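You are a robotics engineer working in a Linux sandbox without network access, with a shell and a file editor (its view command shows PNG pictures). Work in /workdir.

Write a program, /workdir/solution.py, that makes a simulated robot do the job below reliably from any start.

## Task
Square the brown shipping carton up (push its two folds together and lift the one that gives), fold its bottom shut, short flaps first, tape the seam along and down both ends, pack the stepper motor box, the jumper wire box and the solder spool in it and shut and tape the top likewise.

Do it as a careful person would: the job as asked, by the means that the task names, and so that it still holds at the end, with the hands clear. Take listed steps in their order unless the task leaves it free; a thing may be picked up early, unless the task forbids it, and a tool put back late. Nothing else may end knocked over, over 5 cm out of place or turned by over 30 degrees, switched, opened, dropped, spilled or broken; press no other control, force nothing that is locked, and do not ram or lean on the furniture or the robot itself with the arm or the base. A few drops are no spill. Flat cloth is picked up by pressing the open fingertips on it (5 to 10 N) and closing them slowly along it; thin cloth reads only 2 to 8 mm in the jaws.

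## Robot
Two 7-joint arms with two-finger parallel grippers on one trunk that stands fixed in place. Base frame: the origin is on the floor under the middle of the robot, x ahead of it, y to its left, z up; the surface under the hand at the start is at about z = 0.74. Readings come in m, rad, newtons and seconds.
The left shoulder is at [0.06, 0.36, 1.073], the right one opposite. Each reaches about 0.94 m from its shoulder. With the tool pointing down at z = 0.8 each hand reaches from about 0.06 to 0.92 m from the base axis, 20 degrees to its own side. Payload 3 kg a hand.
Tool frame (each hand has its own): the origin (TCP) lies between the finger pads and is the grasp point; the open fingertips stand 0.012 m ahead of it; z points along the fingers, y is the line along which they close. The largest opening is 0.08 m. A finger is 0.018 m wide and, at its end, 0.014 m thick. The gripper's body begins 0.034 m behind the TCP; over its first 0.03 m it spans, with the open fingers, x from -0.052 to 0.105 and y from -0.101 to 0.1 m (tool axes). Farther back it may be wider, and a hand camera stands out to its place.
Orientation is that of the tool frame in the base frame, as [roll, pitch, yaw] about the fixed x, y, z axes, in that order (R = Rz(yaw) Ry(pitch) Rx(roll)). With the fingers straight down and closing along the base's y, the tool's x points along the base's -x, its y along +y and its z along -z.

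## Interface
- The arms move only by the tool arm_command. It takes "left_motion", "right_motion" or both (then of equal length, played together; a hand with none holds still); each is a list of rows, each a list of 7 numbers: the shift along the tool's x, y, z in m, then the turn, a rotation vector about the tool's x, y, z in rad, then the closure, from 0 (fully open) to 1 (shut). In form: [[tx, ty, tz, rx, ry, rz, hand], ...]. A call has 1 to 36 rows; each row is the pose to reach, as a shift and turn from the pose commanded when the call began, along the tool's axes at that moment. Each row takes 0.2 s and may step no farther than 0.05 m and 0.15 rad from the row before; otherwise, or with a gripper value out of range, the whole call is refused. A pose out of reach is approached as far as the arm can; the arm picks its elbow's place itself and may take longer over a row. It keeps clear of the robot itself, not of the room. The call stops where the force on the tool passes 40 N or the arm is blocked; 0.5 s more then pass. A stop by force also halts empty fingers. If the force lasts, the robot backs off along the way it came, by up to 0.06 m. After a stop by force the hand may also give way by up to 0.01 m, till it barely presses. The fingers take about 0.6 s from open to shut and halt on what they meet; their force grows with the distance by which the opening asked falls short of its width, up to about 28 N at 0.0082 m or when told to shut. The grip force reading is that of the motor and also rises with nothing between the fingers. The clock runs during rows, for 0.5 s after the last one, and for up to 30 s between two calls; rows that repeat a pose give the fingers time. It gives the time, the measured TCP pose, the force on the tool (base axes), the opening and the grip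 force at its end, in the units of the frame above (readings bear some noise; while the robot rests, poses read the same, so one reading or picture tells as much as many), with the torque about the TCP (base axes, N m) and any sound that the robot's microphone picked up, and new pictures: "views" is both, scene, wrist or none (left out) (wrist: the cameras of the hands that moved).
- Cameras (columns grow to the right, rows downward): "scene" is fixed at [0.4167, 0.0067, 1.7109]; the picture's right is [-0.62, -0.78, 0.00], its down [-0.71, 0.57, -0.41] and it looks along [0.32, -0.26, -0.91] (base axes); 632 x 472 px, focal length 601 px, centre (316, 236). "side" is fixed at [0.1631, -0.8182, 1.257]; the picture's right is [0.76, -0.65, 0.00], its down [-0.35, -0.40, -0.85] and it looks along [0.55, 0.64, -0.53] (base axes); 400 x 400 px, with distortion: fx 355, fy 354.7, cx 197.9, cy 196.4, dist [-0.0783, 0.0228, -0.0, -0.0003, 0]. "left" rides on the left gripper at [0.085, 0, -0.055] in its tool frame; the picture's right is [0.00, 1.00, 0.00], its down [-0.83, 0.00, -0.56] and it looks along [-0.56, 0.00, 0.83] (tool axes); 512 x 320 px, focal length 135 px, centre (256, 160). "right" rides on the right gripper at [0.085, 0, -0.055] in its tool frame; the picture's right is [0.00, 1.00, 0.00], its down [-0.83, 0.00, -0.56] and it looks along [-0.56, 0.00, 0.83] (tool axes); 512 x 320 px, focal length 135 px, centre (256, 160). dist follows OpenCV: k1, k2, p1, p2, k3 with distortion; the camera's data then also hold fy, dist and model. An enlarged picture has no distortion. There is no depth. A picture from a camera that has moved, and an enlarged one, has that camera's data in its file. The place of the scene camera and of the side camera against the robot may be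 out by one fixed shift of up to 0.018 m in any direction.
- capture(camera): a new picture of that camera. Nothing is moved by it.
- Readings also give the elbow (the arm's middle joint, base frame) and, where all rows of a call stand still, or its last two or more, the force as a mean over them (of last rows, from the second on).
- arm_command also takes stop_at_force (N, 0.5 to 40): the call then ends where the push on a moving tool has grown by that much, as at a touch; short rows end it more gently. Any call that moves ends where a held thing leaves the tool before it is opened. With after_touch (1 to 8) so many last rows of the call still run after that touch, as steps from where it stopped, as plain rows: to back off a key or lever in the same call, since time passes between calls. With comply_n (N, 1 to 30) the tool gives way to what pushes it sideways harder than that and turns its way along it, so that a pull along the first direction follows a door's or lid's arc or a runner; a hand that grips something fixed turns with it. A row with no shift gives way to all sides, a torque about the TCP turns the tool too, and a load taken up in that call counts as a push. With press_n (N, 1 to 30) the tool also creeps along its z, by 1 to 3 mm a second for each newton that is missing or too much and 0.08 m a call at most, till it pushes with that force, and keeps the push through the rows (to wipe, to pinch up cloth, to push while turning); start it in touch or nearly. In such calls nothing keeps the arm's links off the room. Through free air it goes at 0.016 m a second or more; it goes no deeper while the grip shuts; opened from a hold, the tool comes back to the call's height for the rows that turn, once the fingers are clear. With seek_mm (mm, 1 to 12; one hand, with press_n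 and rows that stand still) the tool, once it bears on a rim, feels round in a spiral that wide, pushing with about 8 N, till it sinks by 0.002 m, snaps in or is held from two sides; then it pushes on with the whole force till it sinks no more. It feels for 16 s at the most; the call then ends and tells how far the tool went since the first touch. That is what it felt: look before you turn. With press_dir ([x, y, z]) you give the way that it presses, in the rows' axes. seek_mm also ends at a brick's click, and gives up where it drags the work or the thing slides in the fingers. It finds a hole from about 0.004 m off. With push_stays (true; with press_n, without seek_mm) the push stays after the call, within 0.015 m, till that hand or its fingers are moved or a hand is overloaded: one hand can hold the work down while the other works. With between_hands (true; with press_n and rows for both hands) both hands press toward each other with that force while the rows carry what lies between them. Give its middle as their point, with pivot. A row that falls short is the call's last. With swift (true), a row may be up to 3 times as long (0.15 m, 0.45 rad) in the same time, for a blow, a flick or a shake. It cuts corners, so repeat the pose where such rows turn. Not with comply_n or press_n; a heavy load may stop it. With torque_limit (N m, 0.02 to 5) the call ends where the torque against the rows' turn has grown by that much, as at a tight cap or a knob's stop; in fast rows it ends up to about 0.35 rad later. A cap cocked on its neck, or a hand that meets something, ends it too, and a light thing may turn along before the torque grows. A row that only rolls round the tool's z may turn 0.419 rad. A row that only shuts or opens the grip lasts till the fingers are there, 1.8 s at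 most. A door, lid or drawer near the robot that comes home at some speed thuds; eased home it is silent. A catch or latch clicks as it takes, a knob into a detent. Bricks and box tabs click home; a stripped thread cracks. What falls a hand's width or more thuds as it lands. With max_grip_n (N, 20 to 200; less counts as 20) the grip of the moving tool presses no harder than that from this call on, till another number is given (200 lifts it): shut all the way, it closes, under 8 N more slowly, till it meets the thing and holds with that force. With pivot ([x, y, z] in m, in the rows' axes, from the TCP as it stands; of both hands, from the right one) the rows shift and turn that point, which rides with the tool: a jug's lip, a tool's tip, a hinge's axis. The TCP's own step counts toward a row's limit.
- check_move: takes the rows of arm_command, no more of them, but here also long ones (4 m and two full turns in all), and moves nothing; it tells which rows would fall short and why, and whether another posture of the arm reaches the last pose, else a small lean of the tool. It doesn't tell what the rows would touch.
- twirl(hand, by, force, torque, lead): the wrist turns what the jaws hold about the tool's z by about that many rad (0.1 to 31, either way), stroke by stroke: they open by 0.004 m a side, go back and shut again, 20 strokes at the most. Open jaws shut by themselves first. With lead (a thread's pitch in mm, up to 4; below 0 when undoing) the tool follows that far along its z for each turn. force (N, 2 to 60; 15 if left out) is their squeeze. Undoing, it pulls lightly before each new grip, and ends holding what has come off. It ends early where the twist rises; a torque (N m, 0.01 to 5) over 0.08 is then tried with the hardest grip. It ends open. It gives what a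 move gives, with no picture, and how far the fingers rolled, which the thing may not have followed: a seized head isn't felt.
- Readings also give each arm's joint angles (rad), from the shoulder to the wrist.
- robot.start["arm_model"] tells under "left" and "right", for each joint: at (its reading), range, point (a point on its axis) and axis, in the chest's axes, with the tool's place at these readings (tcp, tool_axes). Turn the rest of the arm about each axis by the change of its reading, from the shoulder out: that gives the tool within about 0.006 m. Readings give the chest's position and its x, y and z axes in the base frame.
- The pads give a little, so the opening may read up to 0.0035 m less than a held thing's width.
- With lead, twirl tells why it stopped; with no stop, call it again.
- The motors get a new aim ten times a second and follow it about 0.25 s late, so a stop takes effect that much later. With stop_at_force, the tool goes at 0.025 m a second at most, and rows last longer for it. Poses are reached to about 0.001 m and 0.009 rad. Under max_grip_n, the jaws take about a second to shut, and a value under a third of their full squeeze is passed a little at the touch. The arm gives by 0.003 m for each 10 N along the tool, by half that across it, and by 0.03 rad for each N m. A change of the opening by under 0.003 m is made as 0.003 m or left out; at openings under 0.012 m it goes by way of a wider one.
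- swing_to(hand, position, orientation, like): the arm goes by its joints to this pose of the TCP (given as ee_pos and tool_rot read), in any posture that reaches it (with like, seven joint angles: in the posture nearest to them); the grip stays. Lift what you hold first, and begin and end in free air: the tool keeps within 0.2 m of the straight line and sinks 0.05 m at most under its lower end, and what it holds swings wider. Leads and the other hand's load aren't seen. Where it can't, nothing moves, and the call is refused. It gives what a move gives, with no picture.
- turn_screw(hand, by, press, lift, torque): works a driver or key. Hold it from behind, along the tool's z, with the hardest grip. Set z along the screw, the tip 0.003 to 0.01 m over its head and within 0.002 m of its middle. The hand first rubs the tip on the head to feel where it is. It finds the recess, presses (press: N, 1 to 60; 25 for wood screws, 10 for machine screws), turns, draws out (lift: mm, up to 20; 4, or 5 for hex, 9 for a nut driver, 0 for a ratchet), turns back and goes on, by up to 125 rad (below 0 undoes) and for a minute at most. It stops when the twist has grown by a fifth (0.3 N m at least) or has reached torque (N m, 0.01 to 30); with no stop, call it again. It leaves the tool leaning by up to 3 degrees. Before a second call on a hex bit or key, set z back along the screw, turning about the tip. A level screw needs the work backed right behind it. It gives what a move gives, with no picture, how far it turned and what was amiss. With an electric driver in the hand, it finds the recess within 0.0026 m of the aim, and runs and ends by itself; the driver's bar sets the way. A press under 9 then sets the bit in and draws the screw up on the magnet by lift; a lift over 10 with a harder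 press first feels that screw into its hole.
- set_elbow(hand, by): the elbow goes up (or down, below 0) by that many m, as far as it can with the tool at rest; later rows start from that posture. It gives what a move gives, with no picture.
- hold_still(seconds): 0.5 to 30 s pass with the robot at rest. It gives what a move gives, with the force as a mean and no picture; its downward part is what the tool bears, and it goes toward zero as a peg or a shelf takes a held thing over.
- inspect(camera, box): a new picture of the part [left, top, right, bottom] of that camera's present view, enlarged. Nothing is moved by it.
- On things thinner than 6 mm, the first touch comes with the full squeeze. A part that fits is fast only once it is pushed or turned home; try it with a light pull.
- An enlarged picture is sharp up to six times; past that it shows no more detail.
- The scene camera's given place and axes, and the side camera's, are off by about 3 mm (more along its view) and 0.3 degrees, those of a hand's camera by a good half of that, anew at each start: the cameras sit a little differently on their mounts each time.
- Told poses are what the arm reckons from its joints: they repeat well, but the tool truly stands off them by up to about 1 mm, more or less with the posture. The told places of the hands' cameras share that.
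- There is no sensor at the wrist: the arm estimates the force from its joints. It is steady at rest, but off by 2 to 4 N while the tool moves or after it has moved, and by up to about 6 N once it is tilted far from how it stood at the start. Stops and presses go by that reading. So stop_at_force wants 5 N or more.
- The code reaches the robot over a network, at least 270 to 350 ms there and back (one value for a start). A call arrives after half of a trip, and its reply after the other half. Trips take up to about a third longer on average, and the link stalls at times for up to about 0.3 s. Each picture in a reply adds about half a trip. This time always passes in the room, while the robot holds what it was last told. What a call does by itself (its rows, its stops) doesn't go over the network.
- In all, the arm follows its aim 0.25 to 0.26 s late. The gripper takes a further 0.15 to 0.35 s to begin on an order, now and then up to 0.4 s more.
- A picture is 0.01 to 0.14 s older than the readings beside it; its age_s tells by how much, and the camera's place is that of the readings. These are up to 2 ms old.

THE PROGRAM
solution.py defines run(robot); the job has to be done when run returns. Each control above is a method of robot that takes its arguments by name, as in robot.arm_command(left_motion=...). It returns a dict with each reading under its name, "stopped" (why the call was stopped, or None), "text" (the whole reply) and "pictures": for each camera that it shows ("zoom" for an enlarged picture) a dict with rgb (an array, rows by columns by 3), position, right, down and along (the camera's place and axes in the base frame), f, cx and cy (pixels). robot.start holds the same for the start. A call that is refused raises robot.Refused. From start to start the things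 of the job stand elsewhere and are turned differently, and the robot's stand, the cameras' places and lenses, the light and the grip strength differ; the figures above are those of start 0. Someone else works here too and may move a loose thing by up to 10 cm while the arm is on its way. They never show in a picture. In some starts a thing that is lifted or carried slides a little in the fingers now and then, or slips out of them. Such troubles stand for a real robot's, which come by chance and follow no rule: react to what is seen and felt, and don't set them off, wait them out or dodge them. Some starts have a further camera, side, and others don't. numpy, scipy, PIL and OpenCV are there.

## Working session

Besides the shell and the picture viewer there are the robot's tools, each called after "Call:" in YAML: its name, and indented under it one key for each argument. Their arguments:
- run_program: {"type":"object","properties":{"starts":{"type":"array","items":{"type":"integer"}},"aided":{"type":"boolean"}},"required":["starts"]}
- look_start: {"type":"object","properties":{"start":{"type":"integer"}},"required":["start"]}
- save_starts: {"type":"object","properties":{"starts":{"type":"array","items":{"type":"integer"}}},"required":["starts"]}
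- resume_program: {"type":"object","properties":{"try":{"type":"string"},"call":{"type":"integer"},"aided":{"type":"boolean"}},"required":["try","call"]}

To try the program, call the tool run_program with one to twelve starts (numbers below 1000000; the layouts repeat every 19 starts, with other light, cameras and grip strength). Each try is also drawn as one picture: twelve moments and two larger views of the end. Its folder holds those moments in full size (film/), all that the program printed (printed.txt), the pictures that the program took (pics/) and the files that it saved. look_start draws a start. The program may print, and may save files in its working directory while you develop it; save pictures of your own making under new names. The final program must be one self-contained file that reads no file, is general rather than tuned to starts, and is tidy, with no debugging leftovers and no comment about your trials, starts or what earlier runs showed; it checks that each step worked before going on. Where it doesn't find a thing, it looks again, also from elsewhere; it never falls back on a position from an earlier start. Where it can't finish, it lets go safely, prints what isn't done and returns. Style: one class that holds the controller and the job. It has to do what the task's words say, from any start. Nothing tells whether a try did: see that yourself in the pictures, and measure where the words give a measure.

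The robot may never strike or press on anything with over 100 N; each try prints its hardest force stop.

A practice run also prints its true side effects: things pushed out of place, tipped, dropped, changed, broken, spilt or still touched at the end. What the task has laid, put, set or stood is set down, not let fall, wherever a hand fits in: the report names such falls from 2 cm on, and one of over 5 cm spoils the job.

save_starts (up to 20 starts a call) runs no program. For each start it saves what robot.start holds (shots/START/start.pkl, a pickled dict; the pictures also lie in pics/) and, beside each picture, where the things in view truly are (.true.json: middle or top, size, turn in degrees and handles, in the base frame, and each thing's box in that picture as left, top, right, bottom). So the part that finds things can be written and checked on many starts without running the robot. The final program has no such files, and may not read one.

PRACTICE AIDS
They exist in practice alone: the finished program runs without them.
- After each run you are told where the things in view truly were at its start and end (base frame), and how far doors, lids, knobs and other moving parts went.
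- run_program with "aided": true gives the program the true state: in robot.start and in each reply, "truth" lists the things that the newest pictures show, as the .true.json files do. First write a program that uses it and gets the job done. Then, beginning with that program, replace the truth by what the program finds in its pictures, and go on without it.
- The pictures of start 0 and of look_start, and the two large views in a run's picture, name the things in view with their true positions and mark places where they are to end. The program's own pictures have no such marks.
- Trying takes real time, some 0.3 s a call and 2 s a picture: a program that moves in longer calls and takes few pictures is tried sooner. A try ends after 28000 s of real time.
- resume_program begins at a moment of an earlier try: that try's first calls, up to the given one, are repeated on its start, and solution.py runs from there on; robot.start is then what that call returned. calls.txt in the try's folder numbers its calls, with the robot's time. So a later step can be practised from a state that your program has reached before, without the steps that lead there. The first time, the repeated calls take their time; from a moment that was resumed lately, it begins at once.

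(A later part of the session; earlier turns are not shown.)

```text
truly, at the end (base frame, m): brown shipping carton middle [0.547, 0.03, 0.792], turned 23.0 degrees; stepper motor box middle [0.592, -0.067, 0.797], turned 24.0 degrees; brown shipping carton inside top [0.577, -0.041, 0.748], turned 23.0 degrees; jumper wire box middle [0.579, -0.034, 0.758], turned 24.0 degrees; solder spool middle [0.569, -0.012, 0.788], turned -115.0 degrees; brown shipping carton left top flap middle [0.511, -0.067, 0.836], turned to 94.4 degrees (shut 90.0, open 0.0); brown shipping carton front top flap middle [0.562, -0.006, 0.843], turned to 90.4 degrees (shut 90.0, open 0.0); brown shipping carton back top flap middle [0.598, -0.074, 0.843], turned to 90.4 degrees (shut 90.0, open 0.0); brown shipping carton left wall middle [0.477, -0.083, 0.792], turned to 87.4 degrees (shut 90.0, open 0.0); purple resistor block middle [0.662, 0.368, 0.765], turned -90.0 degrees; brown shipping carton back wall middle [0.613, -0.11, 0.792], turned to 92.6 degrees (shut 90.0, open 0.0); brown shipping carton right top flap middle [0.649, -0.013, 0.835], turned to 96.6 degrees (shut 90.0, open 0.0); transistor block middle [0.662, 0.42, 0.766], turned -90.0 degrees; brown shipping carton left bottom flap middle [0.512, -0.067, 0.746], turned to 89.9 degrees (shut 90.0, open 0.0); blue resistor block middle [0.732, 0.368, 0.765], turned -90.0 degrees; brown shipping carton front bottom flap middle [0.562, -0.006, 0.742], turned to 90.0 degrees (shut 90.0, open 0.0)
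truly, parts that move: brown shipping carton right bottom flap turns from 90 (shut) to 0 (open) degrees: -0 at the start, -0 to 160.8 on the way, 92.8 at the end; brown shipping carton back bottom flap turns from 90 (shut) to 0 (open) degrees: 0 at the start, 0 to 90.5 on the way, 90 at the end; brown shipping carton back wall turns from 90 (shut) to 0 (open) degrees: 178 at the start, 48.3 to 178 on the way, 92.6 at the end; brown shipping carton back top flap turns from 90 (shut) to 0 (open) degrees: 0 at the start, -110.3 to 90.5 on the way, 90.4 at the end; brown shipping carton front bottom flap turns from 90 (shut) to 0 (open) degrees: 0 at the start, 0 to 90.4 on the way, 90 at the end; brown shipping carton left bottom flap turns from 90 (shut) to 0 (open) degrees: 0 at the start, -0.1 to 155.9 on the way, 89.9 at the end; brown shipping carton left wall turns from 90 (shut) to 0 (open) degrees: 2 at the start, 2 to 131.7 on the way, 87.4 at the end; brown shipping carton front top flap turns from 90 (shut) to 0 (open) degrees: 0 at the start, -109.8 to 90.4 on the way, 90.4 at the end
Starting over, since a move was cut short (stopped in row 5 (right hand): the held thing left the tool; the commanded pose is now the measured one).

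start 1058: the program ran to its end; ended at 778 s after 447 calls; force stops 0; side effects: none; picture: runs/132_start1058/film.png
truly, at the start (base frame, m): stepper motor box middle [0.535, 0.17, 0.764], turned -141.0 degrees; brown shipping carton inside top [0.508, -0.042, 0.818], turned -147.0 degrees; jumper wire box middle [0.862, 0.075, 0.755], turned 3.0 degrees; solder spool middle [0.669, 0.207, 0.755], turned 8.0 degrees; purple resistor block middle [0.662, 0.468, 0.765], turned -90.0 degrees; brown shipping carton left top flap middle [0.607, -0.132, 0.748], turned to 0.0 degrees (shut 90.0, open 0.0); brown shipping carton front top flap middle [0.58, -0.155, 0.742], turned to 0.0 degrees (shut 90.0, open 0.0); brown shipping carton left wall middle [0.561, -0.061, 0.748], turned to 2.0 degrees (shut 90.0, open 0.0); transistor block middle [0.662, 0.52, 0.766], turned -90.0 degrees; blue resistor block middle [0.732, 0.468, 0.765], turned -90.0 degrees; brown shipping carton back top flap middle [0.453, -0.235, 0.751], turned to 0.0 degrees (shut 90.0, open 0.0); block holder middle [0.697, 0.52, 0.748], turned -90.0 degrees; capacitor block middle [0.732, 0.52, 0.766], turned -90.0 degrees; brown shipping carton left bottom flap middle [0.516, 0.011, 0.748], turned to 0.0 degrees (shut 90.0, open 0.0); brown shipping carton back wall middle [0.405, -0.16, 0.751], turned to 178.0 degrees (shut 90.0, open 0.0); brown shipping carton front bottom flap middle [0.484, -0.005, 0.742], turned to 0.0 degrees (shut 90.0, open 0.0)
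truly, at the end (base frame, m): brown shipping carton middle [0.548, 0.032, 0.792], turned 22.0 degrees; stepper motor box middle [0.593, -0.067, 0.797], turned -158.0 degrees; brown shipping carton inside top [0.577, -0.04, 0.748], turned 22.0 degrees; jumper wire box middle [0.58, -0.034, 0.758], turned 23.0 degrees; solder spool middle [0.569, -0.01, 0.788], turned -59.0 degrees; brown shipping carton left top flap middle [0.511, -0.064, 0.837], turned to 93.4 degrees (shut 90.0, open 0.0); brown shipping carton front top flap middle [0.562, -0.004, 0.843], turned to 90.4 degrees (shut 90.0, open 0.0); brown shipping carton back top flap middle [0.597, -0.073, 0.843], turned to 90.4 degrees (shut 90.0, open 0.0); brown shipping carton left wall middle [0.476, -0.08, 0.792], turned to 87.5 degrees (shut 90.0, open 0.0); brown shipping carton back wall middle [0.611, -0.109, 0.792], turned to 92.5 degrees (shut 90.0, open 0.0); brown shipping carton right top flap middle [0.649, -0.012, 0.834], turned to 97.1 degrees (shut 90.0, open 0.0); brown shipping carton left bottom flap middle [0.511, -0.064, 0.748], turned to 93.0 degrees (shut 90.0, open 0.0); purple resistor block middle [0.662, 0.468, 0.765], turned -90.0 degrees; brown shipping carton front bottom flap middle [0.562, -0.004, 0.742], turned to 90.0 degrees (shut 90.0, open 0.0); brown shipping carton right wall middle [0.684, 0.003, 0.792], turned to 87.5 degrees (shut 90.0, open 0.0); brown shipping carton back bottom flap middle [0.597, -0.073, 0.742], turned to 90.0 degrees (shut 90.0, open 0.0)
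truly, parts that move: brown shipping carton left top flap turns from 90 (shut) to 0 (open) degrees: 0 at the start, 0 to 156.9 on the way, 93.4 at the end; brown shipping carton front top flap turns from 90 (shut) to 0 (open) degrees: 0 at the start, -109.9 to 90.4 on the way, 90.4 at the end; brown shipping carton left wall turns from 90 (shut) to 0 (open) degrees: 2 at the start, 2 to 132.3 on the way, 87.5 at the end; brown shipping carton back top flap turns from 90 (shut) to 0 (open) degrees: 0 at the start, -109.8 to 90.5 on the way, 90.4 at the end; brown shipping carton left bottom flap turns from 90 (shut) to 0 (open) degrees: 0 at the start, 0 to 161.1 on the way, 93 at the end; brown shipping carton back wall turns from 90 (shut) to 0 (open) degrees: 178 at the start, 47.7 to 178 on the way, 92.5 at the end; brown shipping carton front bottom flap turns from 90 (shut) to 0 (open) degrees: 0 at the start, 0 to 90.5 on the way, 90 at the end; brown shipping carton back bottom flap turns from 90 (shut) to 0 (open) degrees: 0 at the start, 0 to 90.4 on the way, 90 at the end

start 1059: the program ran to its end; ended at 832 s after 473 calls; force stops 0; side effects: none; picture: runs/132_start1059/film.png
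truly, at the start (base frame, m): brown shipping carton middle [0.579, -0.296, 0.742], turned -138.0 degrees; stepper motor box middle [0.578, -0.057, 0.764], turned 132.0 degrees; brown shipping carton inside top [0.549, -0.263, 0.818], turned -138.0 degrees; jumper wire box middle [0.704, 0.034, 0.755], turned -46.0 degrees; solder spool middle [0.488, -0.085, 0.755], turned -142.0 degrees; brown shipping carton back wall middle [0.467, -0.396, 0.751], turned to 178.0 degrees (shut 90.0, open 0.0); brown shipping carton back bottom flap middle [0.408, -0.329, 0.751], turned to 0.0 degrees (shut 90.0, open 0.0); brown shipping carton right bottom flap middle [0.384, -0.355, 0.744], turned to -0.0 degrees (shut 90.0, open 0.0); brown shipping carton back top flap middle [0.526, -0.462, 0.751], turned to 0.0 degrees (shut 90.0, open 0.0); brown shipping carton front bottom flap middle [0.52, -0.23, 0.742], turned to 0.0 degrees (shut 90.0, open 0.0); brown shipping carton left wall middle [0.605, -0.273, 0.748], turned to 2.0 degrees (shut 90.0, open 0.0); brown shipping carton left bottom flap middle [0.549, -0.209, 0.748], turned to 0.0 degrees (shut 90.0, open 0.0); brown shipping carton front top flap middle [0.638, -0.363, 0.742], turned to 0.0 degrees (shut 90.0, open 0.0); brown shipping carton left top flap middle [0.662, -0.336, 0.748], turned to 0.0 degrees (shut 90.0, open 0.0); blue resistor block middle [0.682, 0.368, 0.765], turned -90.0 degrees; purple resistor block middle [0.612, 0.368, 0.765], turned -90.0 degrees
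truly, at the end (base frame, m): brown shipping carton middle [0.546, 0.031, 0.792], turned 22.0 degrees; stepper motor box middle [0.591, -0.062, 0.797], turned 113.0 degrees; brown shipping carton inside top [0.575, -0.04, 0.748], turned 22.0 degrees; jumper wire box middle [0.578, -0.029, 0.759], turned 23.0 degrees; solder spool middle [0.568, -0.007, 0.789], turned -105.0 degrees; brown shipping carton front top flap middle [0.56, -0.004, 0.843], turned to 90.4 degrees (shut 90.0, open 0.0); brown shipping carton left top flap middle [0.509, -0.065, 0.837], turned to 93.4 degrees (shut 90.0, open 0.0); purple resistor block middle [0.612, 0.368, 0.765], turned -90.0 degrees; brown shipping carton back top flap middle [0.596, -0.073, 0.843], turned to 90.4 degrees (shut 90.0, open 0.0); brown shipping carton left wall middle [0.474, -0.081, 0.792], turned to 87.4 degrees (shut 90.0, open 0.0); transistor block middle [0.612, 0.42, 0.766], turned -90.0 degrees; brown shipping carton back wall middle [0.61, -0.108, 0.792], turned to 92.6 degrees (shut 90.0, open 0.0); blue resistor block middle [0.682, 0.368, 0.765], turned -90.0 degrees; brown shipping carton right top flap middle [0.647, -0.012, 0.834], turned to 97.2 degrees (shut 90.0, open 0.0); block holder middle [0.647, 0.42, 0.748], turned -90.0 degrees; capacitor block middle [0.682, 0.42, 0.766], turned -90.0 degrees
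truly, parts that move: brown shipping carton back wall turns from 90 (shut) to 0 (open) degrees: 178 at the start, 49.9 to 178 on the way, 92.6 at the end; brown shipping carton back bottom flap turns from 90 (shut) to 0 (open) degrees: 0 at the start, 0 to 90.5 on the way, 90 at the end; brown shipping carton right bottom flap turns from 90 (shut) to 0 (open) degrees: -0 at the start, -0.3 to 155.7 on the way, 89.9 at the end; brown shipping carton back top flap turns from 90 (shut) to 0 (open) degrees: 0 at the start, -110 to 90.5 on the way, 90.4 at the end; brown shipping carton front bottom flap turns from 90 (shut) to 0 (open) degrees: 0 at the start, 0 to 90.5 on the way, 90 at the end; brown shipping carton left wall turns from 90 (shut) to 0 (open) degrees: 2 at the start, 2 to 130.1 on the way, 87.4 at the end; brown shipping carton left bottom flap turns from 90 (shut) to 0 (open) degrees: 0 at the start, 0 to 161.1 on the way, 93 at the end; brown shipping carton front top flap turns from 90 (shut) to 0 (open) degrees: 0 at the start, -111 to 90.4 on the way, 90.4 at the end

start 1060: the program ran to its end; ended at 836 s after 498 calls; force stops 0; side effects: none; picture: runs/132_start1060/film.png
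truly, at the start (base frame, m): brown shipping carton middle [0.542, -0.203, 0.742], turned -74.0 degrees; stepper motor box middle [0.635, 0.159, 0.764], turned -79.0 degrees; brown shipping carton inside top [0.499, -0.215, 0.818], turned -74.0 degrees; jumper wire box middle [0.645, 0.018, 0.755], turned -30.0 degrees; solder spool middle [0.536, 0.078, 0.755], turned 81.0 degrees; brown shipping carton back bottom flap middle [0.497, -0.372, 0.751], turned to 0.0 degrees (shut 90.0, open 0.0); brown shipping carton front bottom flap middle [0.457, -0.227, 0.742], turned to 0.0 degrees (shut 90.0, open 0.0); brown shipping carton left bottom flap middle [0.451, -0.192, 0.748], turned to 0.0 degrees (shut 90.0, open 0.0); brown shipping carton back wall middle [0.583, -0.348, 0.751], turned to 178.0 degrees (shut 90.0, open 0.0); brown shipping carton left wall middle [0.533, -0.169, 0.748], turned to 2.0 degrees (shut 90.0, open 0.0); brown shipping carton back top flap middle [0.668, -0.324, 0.751], turned to 0.0 degrees (shut 90.0, open 0.0); brown shipping carton front top flap middle [0.628, -0.179, 0.742], turned to 0.0 degrees (shut 90.0, open 0.0); brown shipping carton left top flap middle [0.614, -0.147, 0.748], turned to 0.0 degrees (shut 90.0, open 0.0); purple resistor block middle [0.612, 0.468, 0.765], turned -90.0 degrees; blue resistor block middle [0.682, 0.468, 0.765], turned -90.0 degrees; transistor block middle [0.612, 0.52, 0.766], turned -90.0 degrees
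truly, at the end (base frame, m): brown shipping carton middle [0.551, 0.032, 0.792], turned 23.0 degrees; stepper motor box middle [0.595, -0.061, 0.797], turned -68.0 degrees; brown shipping carton inside top [0.58, -0.039, 0.748], turned 23.0 degrees; jumper wire box middle [0.581, -0.029, 0.758], turned 22.0 degrees; solder spool middle [0.571, -0.006, 0.788], turned 68.0 degrees; brown shipping carton front top flap middle [0.565, -0.004, 0.843], turned to 90.5 degrees (shut 90.0, open 0.0); brown shipping carton left top flap middle [0.514, -0.065, 0.834], turned to 97.4 degrees (shut 90.0, open 0.0); brown shipping carton back top flap middle [0.601, -0.073, 0.843], turned to 90.5 degrees (shut 90.0, open 0.0); brown shipping carton left wall middle [0.48, -0.081, 0.792], turned to 87.4 degrees (shut 90.0, open 0.0); brown shipping carton back wall middle [0.615, -0.108, 0.792], turned to 92.6 degrees (shut 90.0, open 0.0); brown shipping carton right top flap middle [0.652, -0.011, 0.832], turned to 100.3 degrees (shut 90.0, open 0.0); purple resistor block middle [0.612, 0.468, 0.765], turned -90.0 degrees; brown shipping carton left bottom flap middle [0.514, -0.065, 0.745], turned to 89.7 degrees (shut 90.0, open 0.0); brown shipping carton front bottom flap middle [0.565, -0.004, 0.742], turned to 90.0 degrees (shut 90.0, open 0.0); transistor block middle [0.612, 0.52, 0.766], turned -90.0 degrees; blue resistor block middle [0.682, 0.468, 0.765], turned -90.0 degrees
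truly, parts that move: brown shipping carton back bottom flap turns from 90 (shut) to 0 (open) degrees: 0 at the start, 0 to 90.6 on the way, 90 at the end; brown shipping carton front bottom flap turns from 90 (shut) to 0 (open) degrees: 0 at the start, 0 to 90.3 on the way, 90 at the end; brown shipping carton left bottom flap turns from 90 (shut) to 0 (open) degrees: 0 at the start, -0.2 to 148.3 on the way, 89.7 at the end; brown shipping carton back wall turns from 90 (shut) to 0 (open) degrees: 178 at the start, 49.1 to 178 on the way, 92.6 at the end; brown shipping carton left wall turns from 90 (shut) to 0 (open) degrees: 2 at the start, 2 to 130.9 on the way, 87.4 at the end; brown shipping carton back top flap turns from 90 (shut) to 0 (open) degrees: 0 at the start, -109.9 to 90.6 on the way, 90.5 at the end; brown shipping carton front top flap turns from 90 (shut) to 0 (open) degrees: 0 at the start, -109.4 to 90.5 on the way, 90.5 at the end; brown shipping carton left top flap turns from 90 (shut) to 0 (open) degrees: 0 at the start, 0 to 160.4 on the way, 97.4 at the end
Starting over, since the stepper motor box is not where it was seen.

start 1061: the program ran to its end; ended at 888 s after 498 calls; force stops 1, the hardest at 40 N; side effects: none; picture: runs/132_start1061/film.png
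truly, at the start (base frame, m): brown shipping carton middle [0.681, -0.16, 0.742], turned -80.0 degrees; stepper motor box middle [0.925, 0.18, 0.764], turned 6.0 degrees; brown shipping carton inside top [0.637, -0.168, 0.818], turned -80.0 degrees; jumper wire box middle [0.548, 0.119, 0.755], turned -176.0 degrees; solder spool middle [0.813, 0.147, 0.755], turned 143.0 degrees; brown shipping carton back bottom flap middle [0.62, -0.324, 0.751], turned to 0.0 degrees (shut 90.0, open 0.0); brown shipping carton front bottom flap middle [0.594, -0.176, 0.742], turned to 0.0 degrees (shut 90.0, open 0.0); brown shipping carton left bottom flap middle [0.591, -0.141, 0.748], turned to 0.0 degrees (shut 90.0, open 0.0); brown shipping carton back wall middle [0.708, -0.308, 0.751], turned to 178.0 degrees (shut 90.0, open 0.0); brown shipping carton left wall middle [0.675, -0.126, 0.748], turned to 2.0 degrees (shut 90.0, open 0.0); brown shipping carton back top flap middle [0.795, -0.292, 0.751], turned to 0.0 degrees (shut 90.0, open 0.0); brown shipping carton front top flap middle [0.769, -0.145, 0.742], turned to 0.0 degrees (shut 90.0, open 0.0); brown shipping carton left top flap middle [0.758, -0.111, 0.748], turned to 0.0 degrees (shut 90.0, open 0.0); transistor block middle [0.712, 0.52, 0.766], turned -90.0 degrees; purple resistor block middle [0.712, 0.468, 0.765], turned -90.0 degrees
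truly, at the end (base frame, m): brown shipping carton middle [0.548, 0.03, 0.792], turned 22.0 degrees; stepper motor box middle [0.59, -0.067, 0.797], turned 112.0 degrees; brown shipping carton inside top [0.576, -0.042, 0.748], turned 22.0 degrees; jumper wire box middle [0.577, -0.036, 0.758], turned -158.0 degrees; solder spool middle [0.568, -0.012, 0.788], turned 109.0 degrees; brown shipping carton left top flap middle [0.51, -0.066, 0.837], turned to 93.4 degrees (shut 90.0, open 0.0); brown shipping carton front top flap middle [0.562, -0.006, 0.843], turned to 90.4 degrees (shut 90.0, open 0.0); brown shipping carton back top flap middle [0.596, -0.075, 0.843], turned to 90.4 degrees (shut 90.0, open 0.0); brown shipping carton left wall middle [0.475, -0.082, 0.792], turned to 87.5 degrees (shut 90.0, open 0.0); brown shipping carton back wall middle [0.61, -0.111, 0.792], turned to 92.5 degrees (shut 90.0, open 0.0); brown shipping carton right top flap middle [0.648, -0.015, 0.836], turned to 95.1 degrees (shut 90.0, open 0.0); brown shipping carton left bottom flap middle [0.51, -0.066, 0.745], turned to 89.7 degrees (shut 90.0, open 0.0); brown shipping carton front bottom flap middle [0.562, -0.006, 0.742], turned to 90.0 degrees (shut 90.0, open 0.0); brown shipping carton right wall middle [0.683, 0.0, 0.792], turned to 87.5 degrees (shut 90.0, open 0.0); brown shipping carton back bottom flap middle [0.596, -0.075, 0.742], turned to 90.0 degrees (shut 90.0, open 0.0)
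truly, parts that move: brown shipping carton back bottom flap turns from 90 (shut) to 0 (open) degrees: 0 at the start, 0 to 90.4 on the way, 90 at the end; brown shipping carton front bottom flap turns from 90 (shut) to 0 (open) degrees: 0 at the start, 0 to 90.4 on the way, 90 at the end; brown shipping carton left bottom flap turns from 90 (shut) to 0 (open) degrees: 0 at the start, 0 to 154.7 on the way, 89.7 at the end; brown shipping carton back wall turns from 90 (shut) to 0 (open) degrees: 178 at the start, 50 to 178 on the way, 92.5 at the end; brown shipping carton left wall turns from 90 (shut) to 0 (open) degrees: 2 at the start, 2 to 130 on the way, 87.5 at the end; brown shipping carton back top flap turns from 90 (shut) to 0 (open) degrees: 0 at the start, -109.6 to 90.5 on the way, 90.4 at the end; brown shipping carton front top flap turns from 90 (shut) to 0 (open) degrees: 0 at the start, -110.2 to 90.4 on the way, 90.4 at the end; brown shipping carton left top flap turns from 90 (shut) to 0 (open) degrees: 0 at the start, 0 to 157 on the way, 93.4 at the end
Starting over, since a move was cut short (stopped in row 1 (left hand): the force on the tool passed its limit at 40 N (the readings are from after the stop); the commanded pose is now the measured one).

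start 1062: the program ran to its end; ended at 870 s after 500 calls; force stops 0; side effects: none; picture: runs/132_start1062/film.png
truly, at the start (base frame, m): stepper motor box middle [0.527, -0.049, 0.764], turned 114.0 degrees; brown shipping carton inside top [0.615, -0.199, 0.818], turned 171.0 degrees; jumper wire box middle [0.681, 0.1, 0.755], turned 141.0 degrees; solder spool middle [0.484, 0.15, 0.755], turned -101.0 degrees; brown shipping carton front top flap middle [0.593, -0.33, 0.742], turned to 0.0 degrees (shut 90.0, open 0.0); brown shipping carton left top flap middle [0.628, -0.332, 0.748], turned to 0.0 degrees (shut 90.0, open 0.0); brown shipping carton back top flap middle [0.445, -0.306, 0.751], turned to 0.0 degrees (shut 90.0, open 0.0); brown shipping carton right top flap middle [0.411, -0.297, 0.744], turned to -0.0 degrees (shut 90.0, open 0.0); brown shipping carton left wall middle [0.642, -0.248, 0.748], turned to 2.0 degrees (shut 90.0, open 0.0); red tape gun middle [0.697, -0.571, 0.769], turned 12.0 degrees; brown shipping carton back wall middle [0.459, -0.218, 0.751], turned to 178.0 degrees (shut 90.0, open 0.0); brown shipping carton right wall middle [0.425, -0.213, 0.744], turned to 2.0 degrees (shut 90.0, open 0.0); brown shipping carton left bottom flap middle [0.656, -0.165, 0.748], turned to 0.0 degrees (shut 90.0, open 0.0); brown shipping carton front bottom flap middle [0.622, -0.155, 0.742], turned to 0.0 degrees (shut 90.0, open 0.0); purple resistor block middle [0.612, 0.468, 0.765], turned -90.0 degrees; brown shipping carton back bottom flap middle [0.474, -0.131, 0.751], turned to 0.0 degrees (shut 90.0, open 0.0)
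truly, at the end (base frame, m): brown shipping carton middle [0.548, 0.032, 0.792], turned 23.0 degrees; stepper motor box middle [0.593, -0.063, 0.797], turned 113.0 degrees; brown shipping carton inside top [0.577, -0.039, 0.748], turned 23.0 degrees; jumper wire box middle [0.579, -0.03, 0.759], turned -157.0 degrees; solder spool middle [0.569, -0.006, 0.788], turned -89.0 degrees; brown shipping carton front top flap middle [0.563, -0.003, 0.843], turned to 90.4 degrees (shut 90.0, open 0.0); brown shipping carton left top flap middle [0.512, -0.065, 0.837], turned to 93.8 degrees (shut 90.0, open 0.0); brown shipping carton back top flap middle [0.598, -0.072, 0.843], turned to 90.4 degrees (shut 90.0, open 0.0); brown shipping carton left wall middle [0.477, -0.081, 0.792], turned to 87.5 degrees (shut 90.0, open 0.0); brown shipping carton back wall middle [0.613, -0.107, 0.792], turned to 92.5 degrees (shut 90.0, open 0.0); brown shipping carton right top flap middle [0.649, -0.011, 0.835], turned to 96.2 degrees (shut 90.0, open 0.0); purple resistor block middle [0.612, 0.468, 0.765], turned -90.0 degrees; brown shipping carton left bottom flap middle [0.512, -0.065, 0.745], turned to 89.7 degrees (shut 90.0, open 0.0); brown shipping carton front bottom flap middle [0.563, -0.003, 0.742], turned to 90.0 degrees (shut 90.0, open 0.0); transistor block middle [0.612, 0.52, 0.766], turned -90.0 degrees; brown shipping carton right wall middle [0.684, 0.005, 0.792], turned to 87.5 degrees (shut 90.0, open 0.0)
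truly, parts that move: brown shipping carton front top flap turns from 90 (shut) to 0 (open) degrees: 0 at the start, -110.6 to 90.4 on the way, 90.4 at the end; brown shipping carton left top flap turns from 90 (shut) to 0 (open) degrees: 0 at the start, 0 to 157.5 on the way, 93.8 at the end; brown shipping carton back top flap turns from 90 (shut) to 0 (open) degrees: 0 at the start, -110 to 90.5 on the way, 90.4 at the end; brown shipping carton right top flap turns from 90 (shut) to 0 (open) degrees: -0 at the start, -0.1 to 162.1 on the way, 96.2 at the end; brown shipping carton left wall turns from 90 (shut) to 0 (open) degrees: 2 at the start, 2 to 131.1 on the way, 87.5 at the end; brown shipping carton back wall turns from 90 (shut) to 0 (open) degrees: 178 at the start, 48.9 to 178 on the way, 92.5 at the end; brown shipping carton right wall turns from 90 (shut) to 0 (open) degrees: 2 at the start, 2 to 131.1 on the way, 87.5 at the end; brown shipping carton left bottom flap turns from 90 (shut) to 0 (open) degrees: 0 at the start, 0 to 154.4 on the way, 89.7 at the end
Starting over, since a move was cut short (stopped in row 5 (right hand): the held thing left the tool; the commanded pose is now the measured one).

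start 1063: the program ran to its end; ended at 806 s after 468 calls; force stops 0; side effects: none; picture: runs/132_start1063/film.png
truly, at the start (base frame, m): brown shipping carton middle [0.525, -0.254, 0.742], turned -110.0 degrees; stepper motor box middle [0.562, 0.021, 0.764], turned 120.0 degrees; brown shipping carton inside top [0.483, -0.238, 0.818], turned -110.0 degrees; jumper wire box middle [0.696, -0.115, 0.755], turned -89.0 degrees; solder spool middle [0.684, 0.006, 0.755], turned 174.0 degrees; brown shipping carton back wall middle [0.474, -0.394, 0.751], turned to 178.0 degrees (shut 90.0, open 0.0); brown shipping carton back top flap middle [0.557, -0.425, 0.751], turned to 0.0 degrees (shut 90.0, open 0.0); brown shipping carton back bottom flap middle [0.39, -0.364, 0.751], turned to 0.0 degrees (shut 90.0, open 0.0); brown shipping carton right bottom flap middle [0.382, -0.398, 0.744], turned to -0.0 degrees (shut 90.0, open 0.0); brown shipping carton front top flap middle [0.609, -0.284, 0.742], turned to 0.0 degrees (shut 90.0, open 0.0); brown shipping carton left wall middle [0.537, -0.221, 0.748], turned to 2.0 degrees (shut 90.0, open 0.0); brown shipping carton left top flap middle [0.617, -0.25, 0.748], turned to 0.0 degrees (shut 90.0, open 0.0); brown shipping carton front bottom flap middle [0.442, -0.223, 0.742], turned to 0.0 degrees (shut 90.0, open 0.0); red tape gun middle [0.609, -0.693, 0.769], turned 24.0 degrees; brown shipping carton left bottom flap middle [0.458, -0.192, 0.748], turned to 0.0 degrees (shut 90.0, open 0.0)
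truly, at the end (base frame, m): brown shipping carton middle [0.549, 0.033, 0.792], turned 22.0 degrees; stepper motor box middle [0.595, -0.061, 0.798], turned 112.0 degrees; brown shipping carton inside top [0.578, -0.039, 0.748], turned 22.0 degrees; jumper wire box middle [0.581, -0.027, 0.759], turned 22.0 degrees; solder spool middle [0.573, -0.006, 0.789], turned -110.0 degrees; brown shipping carton front top flap middle [0.564, -0.003, 0.843], turned to 90.4 degrees (shut 90.0, open 0.0); brown shipping carton left top flap middle [0.512, -0.064, 0.837], turned to 92.8 degrees (shut 90.0, open 0.0); purple resistor block middle [0.612, 0.368, 0.765], turned -90.0 degrees; brown shipping carton back top flap middle [0.599, -0.072, 0.843], turned to 90.5 degrees (shut 90.0, open 0.0); brown shipping carton left wall middle [0.478, -0.08, 0.792], turned to 87.5 degrees (shut 90.0, open 0.0); transistor block middle [0.612, 0.42, 0.766], turned -90.0 degrees; brown shipping carton back wall middle [0.613, -0.107, 0.792], turned to 92.5 degrees (shut 90.0, open 0.0); blue resistor block middle [0.682, 0.368, 0.765], turned -90.0 degrees; brown shipping carton right top flap middle [0.65, -0.011, 0.834], turned to 97.8 degrees (shut 90.0, open 0.0); block holder middle [0.647, 0.42, 0.748], turned -90.0 degrees; capacitor block middle [0.682, 0.42, 0.766], turned -90.0 degrees
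truly, parts that move: brown shipping carton back wall turns from 90 (shut) to 0 (open) degrees: 178 at the start, 48.6 to 178 on the way, 92.5 at the end; brown shipping carton back top flap turns from 90 (shut) to 0 (open) degrees: 0 at the start, -110.1 to 90.5 on the way, 90.5 at the end; brown shipping carton back bottom flap turns from 90 (shut) to 0 (open) degrees: 0 at the start, -0.2 to 90.5 on the way, 90 at the end; brown shipping carton right bottom flap turns from 90 (shut) to 0 (open) degrees: -0 at the start, -0 to 156 on the way, 90 at the end; brown shipping carton front top flap turns from 90 (shut) to 0 (open) degrees: 0 at the start, -110.9 to 90.4 on the way, 90.4 at the end; brown shipping carton left wall turns from 90 (shut) to 0 (open) degrees: 2 at the start, 2 to 131.4 on the way, 87.5 at the end; brown shipping carton left top flap turns from 90 (shut) to 0 (open) degrees: 0 at the start, 0 to 155.9 on the way, 92.8 at the end; brown shipping carton front bottom flap turns from 90 (shut) to 0 (open) degrees: 0 at the start, -0.2 to 90.5 on the way, 90 at the end

start 1064: the program ran to its end; ended at 832 s after 486 calls; force stops 0; side effects: none; picture: runs/132_start1064/film.png
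truly, at the start (base frame, m): stepper motor box middle [0.596, -0.104, 0.764], turned 104.0 degrees; brown shipping carton inside top [0.626, -0.296, 0.818], turned -155.0 degrees; jumper wire box middle [0.719, 0.111, 0.755], turned -30.0 degrees; solder spool middle [0.747, -0.013, 0.755], turned 143.0 degrees; brown shipping carton back bottom flap middle [0.471, -0.318, 0.751], turned to 0.0 degrees (shut 90.0, open 0.0); brown shipping carton right bottom flap middle [0.441, -0.337, 0.744], turned to -0.0 degrees (shut 90.0, open 0.0); brown shipping carton back wall middle [0.508, -0.399, 0.751], turned to 178.0 degrees (shut 90.0, open 0.0); brown shipping carton back top flap middle [0.545, -0.48, 0.751], turned to 0.0 degrees (shut 90.0, open 0.0); brown shipping carton front bottom flap middle [0.607, -0.256, 0.742], turned to 0.0 degrees (shut 90.0, open 0.0); brown shipping carton left bottom flap middle [0.641, -0.245, 0.748], turned to 0.0 degrees (shut 90.0, open 0.0); brown shipping carton left wall middle [0.676, -0.322, 0.748], turned to 2.0 degrees (shut 90.0, open 0.0); brown shipping carton front top flap middle [0.681, -0.417, 0.742], turned to 0.0 degrees (shut 90.0, open 0.0); brown shipping carton left top flap middle [0.712, -0.399, 0.748], turned to 0.0 degrees (shut 90.0, open 0.0)
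truly, at the end (base frame, m): brown shipping carton middle [0.546, 0.027, 0.792], turned 23.0 degrees; stepper motor box middle [0.592, -0.068, 0.797], turned 24.0 degrees; brown shipping carton inside top [0.577, -0.043, 0.748], turned 23.0 degrees; jumper wire box middle [0.578, -0.036, 0.758], turned 24.0 degrees; solder spool middle [0.569, -0.011, 0.788], turned 42.0 degrees; brown shipping carton left top flap middle [0.511, -0.07, 0.837], turned to 93.3 degrees (shut 90.0, open 0.0); brown shipping carton front top flap middle [0.562, -0.008, 0.843], turned to 90.4 degrees (shut 90.0, open 0.0); brown shipping carton back top flap middle [0.598, -0.076, 0.843], turned to 90.4 degrees (shut 90.0, open 0.0); brown shipping carton left wall middle [0.477, -0.086, 0.792], turned to 87.4 degrees (shut 90.0, open 0.0); purple resistor block middle [0.662, 0.368, 0.765], turned -90.0 degrees; brown shipping carton back wall middle [0.613, -0.111, 0.792], turned to 92.6 degrees (shut 90.0, open 0.0); brown shipping carton right top flap middle [0.648, -0.014, 0.835], turned to 95.8 degrees (shut 90.0, open 0.0); transistor block middle [0.662, 0.42, 0.766], turned -90.0 degrees; brown shipping carton left bottom flap middle [0.511, -0.07, 0.746], turned to 90.9 degrees (shut 90.0, open 0.0); blue resistor block middle [0.732, 0.368, 0.765], turned -90.0 degrees; brown shipping carton front bottom flap middle [0.562, -0.008, 0.742], turned to 90.0 degrees (shut 90.0, open 0.0)
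truly, parts that move: brown shipping carton back bottom flap turns from 90 (shut) to 0 (open) degrees: 0 at the start, 0 to 90.4 on the way, 90 at the end; brown shipping carton right bottom flap turns from 90 (shut) to 0 (open) degrees: -0 at the start, -0 to 157.9 on the way, 90.9 at the end; brown shipping carton back wall turns from 90 (shut) to 0 (open) degrees: 178 at the start, 48.8 to 178 on the way, 92.6 at the end; brown shipping carton back top flap turns from 90 (shut) to 0 (open) degrees: 0 at the start, -109.8 to 90.5 on the way, 90.4 at the end; brown shipping carton front bottom flap turns from 90 (shut) to 0 (open) degrees: 0 at the start, 0 to 90.4 on the way, 90 at the end; brown shipping carton left bottom flap turns from 90 (shut) to 0 (open) degrees: 0 at the start, 0 to 157.9 on the way, 90.9 at the end; brown shipping carton left wall turns from 90 (shut) to 0 (open) degrees: 2 at the start, 2 to 131.2 on the way, 87.4 at the end; brown shipping carton front top flap turns from 90 (shut) to 0 (open) degrees: 0 at the start, -109.7 to 90.4 on the way, 90.4 at the end
Starting over, since the solder spool is not where it was seen.

start 1065: the program ran to its end; ended at 925 s after 523 calls; force stops 0; side effects: none; picture: runs/132_start1065/film.png
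truly, at the start (base frame, m): stepper motor box middle [0.751, -0.094, 0.764], turned 139.0 degrees; brown shipping carton inside top [0.529, -0.103, 0.818], turned 160.0 degrees; jumper wire box middle [0.696, 0.024, 0.755], turned 73.0 degrees; solder spool middle [0.505, 0.133, 0.755], turned -120.0 degrees; brown shipping carton back bottom flap middle [0.402, -0.011, 0.751], turned to 0.0 degrees (shut 90.0, open 0.0); brown shipping carton front bottom flap middle [0.543, -0.061, 0.742], turned to 0.0 degrees (shut 90.0, open 0.0); brown shipping carton left bottom flap middle [0.575, -0.077, 0.748], turned to 0.0 degrees (shut 90.0, open 0.0); brown shipping carton left top flap middle [0.518, -0.237, 0.748], turned to 0.0 degrees (shut 90.0, open 0.0); brown shipping carton front top flap middle [0.484, -0.229, 0.742], turned to 0.0 degrees (shut 90.0, open 0.0); brown shipping carton back wall middle [0.372, -0.095, 0.751], turned to 178.0 degrees (shut 90.0, open 0.0); brown shipping carton left wall middle [0.547, -0.157, 0.748], turned to 2.0 degrees (shut 90.0, open 0.0); brown shipping carton back top flap middle [0.343, -0.178, 0.751], turned to 0.0 degrees (shut 90.0, open 0.0); brown shipping carton right top flap middle [0.311, -0.163, 0.744], turned to -0.0 degrees (shut 90.0, open 0.0); purple resistor block middle [0.612, 0.468, 0.765], turned -90.0 degrees; red tape gun middle [0.636, -0.584, 0.769], turned 12.0 degrees
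truly, at the end (base frame, m): brown shipping carton middle [0.549, 0.028, 0.792], turned 22.0 degrees; stepper motor box middle [0.594, -0.067, 0.797], turned -157.0 degrees; brown shipping carton inside top [0.578, -0.043, 0.748], turned 22.0 degrees; jumper wire box middle [0.581, -0.035, 0.758], turned -158.0 degrees; solder spool middle [0.57, -0.012, 0.788], turned -112.0 degrees; brown shipping carton left top flap middle [0.512, -0.068, 0.837], turned to 93.8 degrees (shut 90.0, open 0.0); brown shipping carton front top flap middle [0.563, -0.007, 0.843], turned to 90.4 degrees (shut 90.0, open 0.0); brown shipping carton back top flap middle [0.598, -0.076, 0.843], turned to 90.4 degrees (shut 90.0, open 0.0); brown shipping carton left wall middle [0.477, -0.084, 0.792], turned to 87.4 degrees (shut 90.0, open 0.0); brown shipping carton back wall middle [0.613, -0.112, 0.792], turned to 92.6 degrees (shut 90.0, open 0.0); brown shipping carton right top flap middle [0.65, -0.015, 0.835], turned to 96.0 degrees (shut 90.0, open 0.0); purple resistor block middle [0.612, 0.468, 0.765], turned -90.0 degrees; brown shipping carton left bottom flap middle [0.512, -0.068, 0.745], turned to 89.7 degrees (shut 90.0, open 0.0); brown shipping carton front bottom flap middle [0.563, -0.007, 0.742], turned to 90.0 degrees (shut 90.0, open 0.0); transistor block middle [0.612, 0.52, 0.766], turned -90.0 degrees; blue resistor block middle [0.682, 0.468, 0.765], turned -90.0 degrees
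truly, parts that move: brown shipping carton back bottom flap turns from 90 (shut) to 0 (open) degrees: 0 at the start, 0 to 90.5 on the way, 90 at the end; brown shipping carton front bottom flap turns from 90 (shut) to 0 (open) degrees: 0 at the start, 0 to 90.4 on the way, 90 at the end; brown shipping carton left bottom flap turns from 90 (shut) to 0 (open) degrees: 0 at the start, 0 to 154.5 on the way, 89.7 at the end; brown shipping carton left top flap turns from 90 (shut) to 0 (open) degrees: 0 at the start, 0 to 157.6 on the way, 93.8 at the end; brown shipping carton front top flap turns from 90 (shut) to 0 (open) degrees: 0 at the start, -110 to 90.4 on the way, 90.4 at the end; brown shipping carton back wall turns from 90 (shut) to 0 (open) degrees: 178 at the start, 49.8 to 178 on the way, 92.6 at the end; brown shipping carton left wall turns from 90 (shut) to 0 (open) degrees: 2 at the start, 2 to 130.2 on the way, 87.4 at the end; brown shipping carton back top flap turns from 90 (shut) to 0 (open) degrees: 0 at the start, -110.3 to 90.5 on the way, 90.4 at the end
Starting over, since a move was cut short (stopped in row 5 (right hand): the held thing left the tool; the commanded pose is now the measured one).

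start 1066: the program ran to its end; ended at 842 s after 466 calls; force stops 0; side effects: none; picture: runs/132_start1066/film.png
truly, at the start (base frame, m): brown shipping carton middle [0.562, -0.084, 0.742], turned -93.0 degrees; stepper motor box middle [0.848, -0.01, 0.764], turned 120.0 degrees; brown shipping carton inside top [0.518, -0.081, 0.818], turned -93.0 degrees; jumper wire box middle [0.636, 0.107, 0.755], turned 81.0 degrees; solder spool middle [0.813, 0.094, 0.755], turned 71.0 degrees; brown shipping carton right top flap middle [0.636, -0.274, 0.744], turned to -0.0 degrees (shut 90.0, open 0.0); brown shipping carton right wall middle [0.551, -0.269, 0.744], turned to 2.0 degrees (shut 90.0, open 0.0); brown shipping carton back wall middle [0.553, -0.234, 0.751], turned to 178.0 degrees (shut 90.0, open 0.0); brown shipping carton back top flap middle [0.642, -0.239, 0.751], turned to 0.0 degrees (shut 90.0, open 0.0); brown shipping carton right bottom flap middle [0.467, -0.264, 0.744], turned to -0.0 degrees (shut 90.0, open 0.0); brown shipping carton back bottom flap middle [0.465, -0.228, 0.751], turned to 0.0 degrees (shut 90.0, open 0.0); brown shipping carton left wall middle [0.564, -0.049, 0.748], turned to 2.0 degrees (shut 90.0, open 0.0); brown shipping carton left bottom flap middle [0.479, -0.044, 0.748], turned to 0.0 degrees (shut 90.0, open 0.0); brown shipping carton front top flap middle [0.651, -0.089, 0.742], turned to 0.0 degrees (shut 90.0, open 0.0); brown shipping carton left top flap middle [0.649, -0.054, 0.748], turned to 0.0 degrees (shut 90.0, open 0.0); purple resistor block middle [0.712, 0.418, 0.765], turned -90.0 degrees
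truly, at the end (base frame, m): brown shipping carton middle [0.55, 0.034, 0.792], turned 22.0 degrees; stepper motor box middle [0.593, -0.062, 0.797], turned -157.0 degrees; brown shipping carton inside top [0.579, -0.038, 0.748], turned 22.0 degrees; jumper wire box middle [0.579, -0.029, 0.758], turned 22.0 degrees; solder spool middle [0.568, -0.005, 0.788], turned -166.0 degrees; brown shipping carton front top flap middle [0.564, -0.002, 0.843], turned to 90.4 degrees (shut 90.0, open 0.0); brown shipping carton left top flap middle [0.513, -0.063, 0.836], turned to 95.4 degrees (shut 90.0, open 0.0); brown shipping carton back top flap middle [0.599, -0.071, 0.843], turned to 90.4 degrees (shut 90.0, open 0.0); brown shipping carton left wall middle [0.478, -0.079, 0.792], turned to 87.4 degrees (shut 90.0, open 0.0); brown shipping carton back wall middle [0.614, -0.106, 0.792], turned to 92.6 degrees (shut 90.0, open 0.0); brown shipping carton right top flap middle [0.651, -0.01, 0.835], turned to 95.5 degrees (shut 90.0, open 0.0); brown shipping carton left bottom flap middle [0.513, -0.063, 0.745], turned to 89.7 degrees (shut 90.0, open 0.0); brown shipping carton front bottom flap middle [0.564, -0.002, 0.742], turned to 90.0 degrees (shut 90.0, open 0.0); purple resistor block middle [0.712, 0.418, 0.765], turned -90.0 degrees; brown shipping carton right wall middle [0.686, 0.006, 0.792], turned to 87.4 degrees (shut 90.0, open 0.0)
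truly, parts that move: brown shipping carton right top flap turns from 90 (shut) to 0 (open) degrees: -0 at the start, -0 to 160.2 on the way, 95.5 at the end; brown shipping carton right wall turns from 90 (shut) to 0 (open) degrees: 2 at the start, 2 to 131.7 on the way, 87.4 at the end; brown shipping carton back wall turns from 90 (shut) to 0 (open) degrees: 178 at the start, 48.2 to 178 on the way, 92.6 at the end; brown shipping carton back top flap turns from 90 (shut) to 0 (open) degrees: 0 at the start, -109.7 to 90.5 on the way, 90.4 at the end; brown shipping carton right bottom flap turns from 90 (shut) to 0 (open) degrees: -0 at the start, -0 to 163.4 on the way, 94.3 at the end; brown shipping carton back bottom flap turns from 90 (shut) to 0 (open) degrees: 0 at the start, 0 to 90.5 on the way, 90 at the end; brown shipping carton left wall turns from 90 (shut) to 0 (open) degrees: 2 at the start, 2 to 131.7 on the way, 87.4 at the end; brown shipping carton left bottom flap turns from 90 (shut) to 0 (open) degrees: 0 at the start, -0.1 to 154.5 on the way, 89.7 at the end
```

```bash
cd /workdir; cmp solution.py tmp/clean_132.py && echo same; ls -d */ | head -30; ls -d tries/132* 2>/dev/null || ls -d */132_* | head -20; cat tmp/mont.py; cat tmp/bott.py
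```

```text
same
__pycache__/
dev/
pics/
runs/
shots/
src/
start0/
tmp/
runs/132_start1051
runs/132_start1056
runs/132_start1057
runs/132_start1058
runs/132_start1059
runs/132_start1060
runs/132_start1061
runs/132_start1062
runs/132_start1063
runs/132_start1064
runs/132_start1065
runs/132_start1066
import sys
from PIL import Image
# usage: mont.py out cols scale files...
out,cols,sc=sys.argv[1],int(sys.argv[2]),float(sys.argv[3])
ims=[Image.open(f).convert('RGB') for f in sys.argv[4:]]
ims=[i.resize((int(i.width*sc),int(i.height*sc)),Image.LANCZOS) for i in ims]
w=max(i.width for i in ims);h=max(i.height for i in ims)
W=Image.new('RGB',(w*cols,h*((len(ims)+cols-1)//cols)))
for k,i in enumerate(ims): W.paste(i,((k%cols)*w,(k//cols)*h))
W.save(out)
import glob,cv2,numpy as np,json,sys
ims=[]
for d in sorted(glob.glob(f'runs/{sys.argv[1]}_start*')):
    if 'Stopped' in open(d+'/printed.txt').read(): continue
    fs=sorted(glob.glob(d+'/pics/*.png'),key=lambda f:int(f.split('/')[-1].split('_')[0]))[4:]
    C=[l.split() for l in open(d+'/calls.txt')]; pc=[int(c[0]) for c in C if c[3] in('inspect','capture')]; P=dict(zip(pc,fs))
    gaps=[b for a,b in zip(pc,pc[1:]) if b-a>17 and float(C[b-1][1])-float(C[a-1][1])>45]
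    # first triple of pictures that follows a long two-hand move after the first tape run
    k=pc.index(gaps[0]); blocks=[[pc[k]]]
    for n in pc[k+1:]:
        if n==blocks[-1][-1]+1: blocks[-1].append(n)
        else: blocks.append([n])
    i=next(i for i,b in enumerate(blocks) if len(b) in(6,14) and len(blocks[i+1])==3)
    j=max(j for j in range(i) if len(blocks[j])>=6); sel=blocks[j][-3:-2]+blocks[j][-1:]+blocks[i-1][:1]
    im=np.hstack([cv2.resize(cv2.imread(P[n]),(200,150)) for n in sel]); im=np.uint8(255*(im/255.)**.7); cv2.putText(im,d[-4:],(3,16),0,.55,(0,255,255),2); ims.append(im); print(d[-4:],gaps,sel,end='; ')
ims+=[ims[0]*0]*(len(ims)%2)
cv2.imwrite('tmp/a.jpg',np.vstack([np.hstack(ims[i:i+2]) for i in range(0,len(ims),2)]),[1,92])
```

```bash
cd /workdir; ls runs/132_start1056; ls runs/132_start1056/film; ls runs/132_start1056/pics | sort -n | tail -5; python3 tmp/bott.py 132
```

```text
calls.txt
film
film.png
pics
printed.txt
solution.py
00_0s.png
01_32s.png
02_73s.png
03_115s.png
04_165s.png
05_236s.png
06_331s.png
07_430s.png
08_598s.png
09_709s.png
10_829s.png
11_957s.png
612_zoom.png
613_zoom.json
613_zoom.png
614_zoom.json
614_zoom.png
1051 [267, 603] [275, 277, 289]; 1056 [340, 558] [348, 350, 362]; 1057 [285, 506] [293, 295, 307]; 1058 [242, 440] [250, 252, 264]; 1059 [269, 466] [277, 279, 291]; 1060 [279, 491] [287, 289, 301]; 1061 [280, 491] [288, 290, 302]; 1062 [266, 463] [274, 276, 288]; 1063 [264, 461] [272, 274, 286]; 1064 [264, 479] [272, 274, 286]; 1065 [281, 501] [289, 291, 303]; 1066 [262, 459] [270, 272, 284]; 
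```

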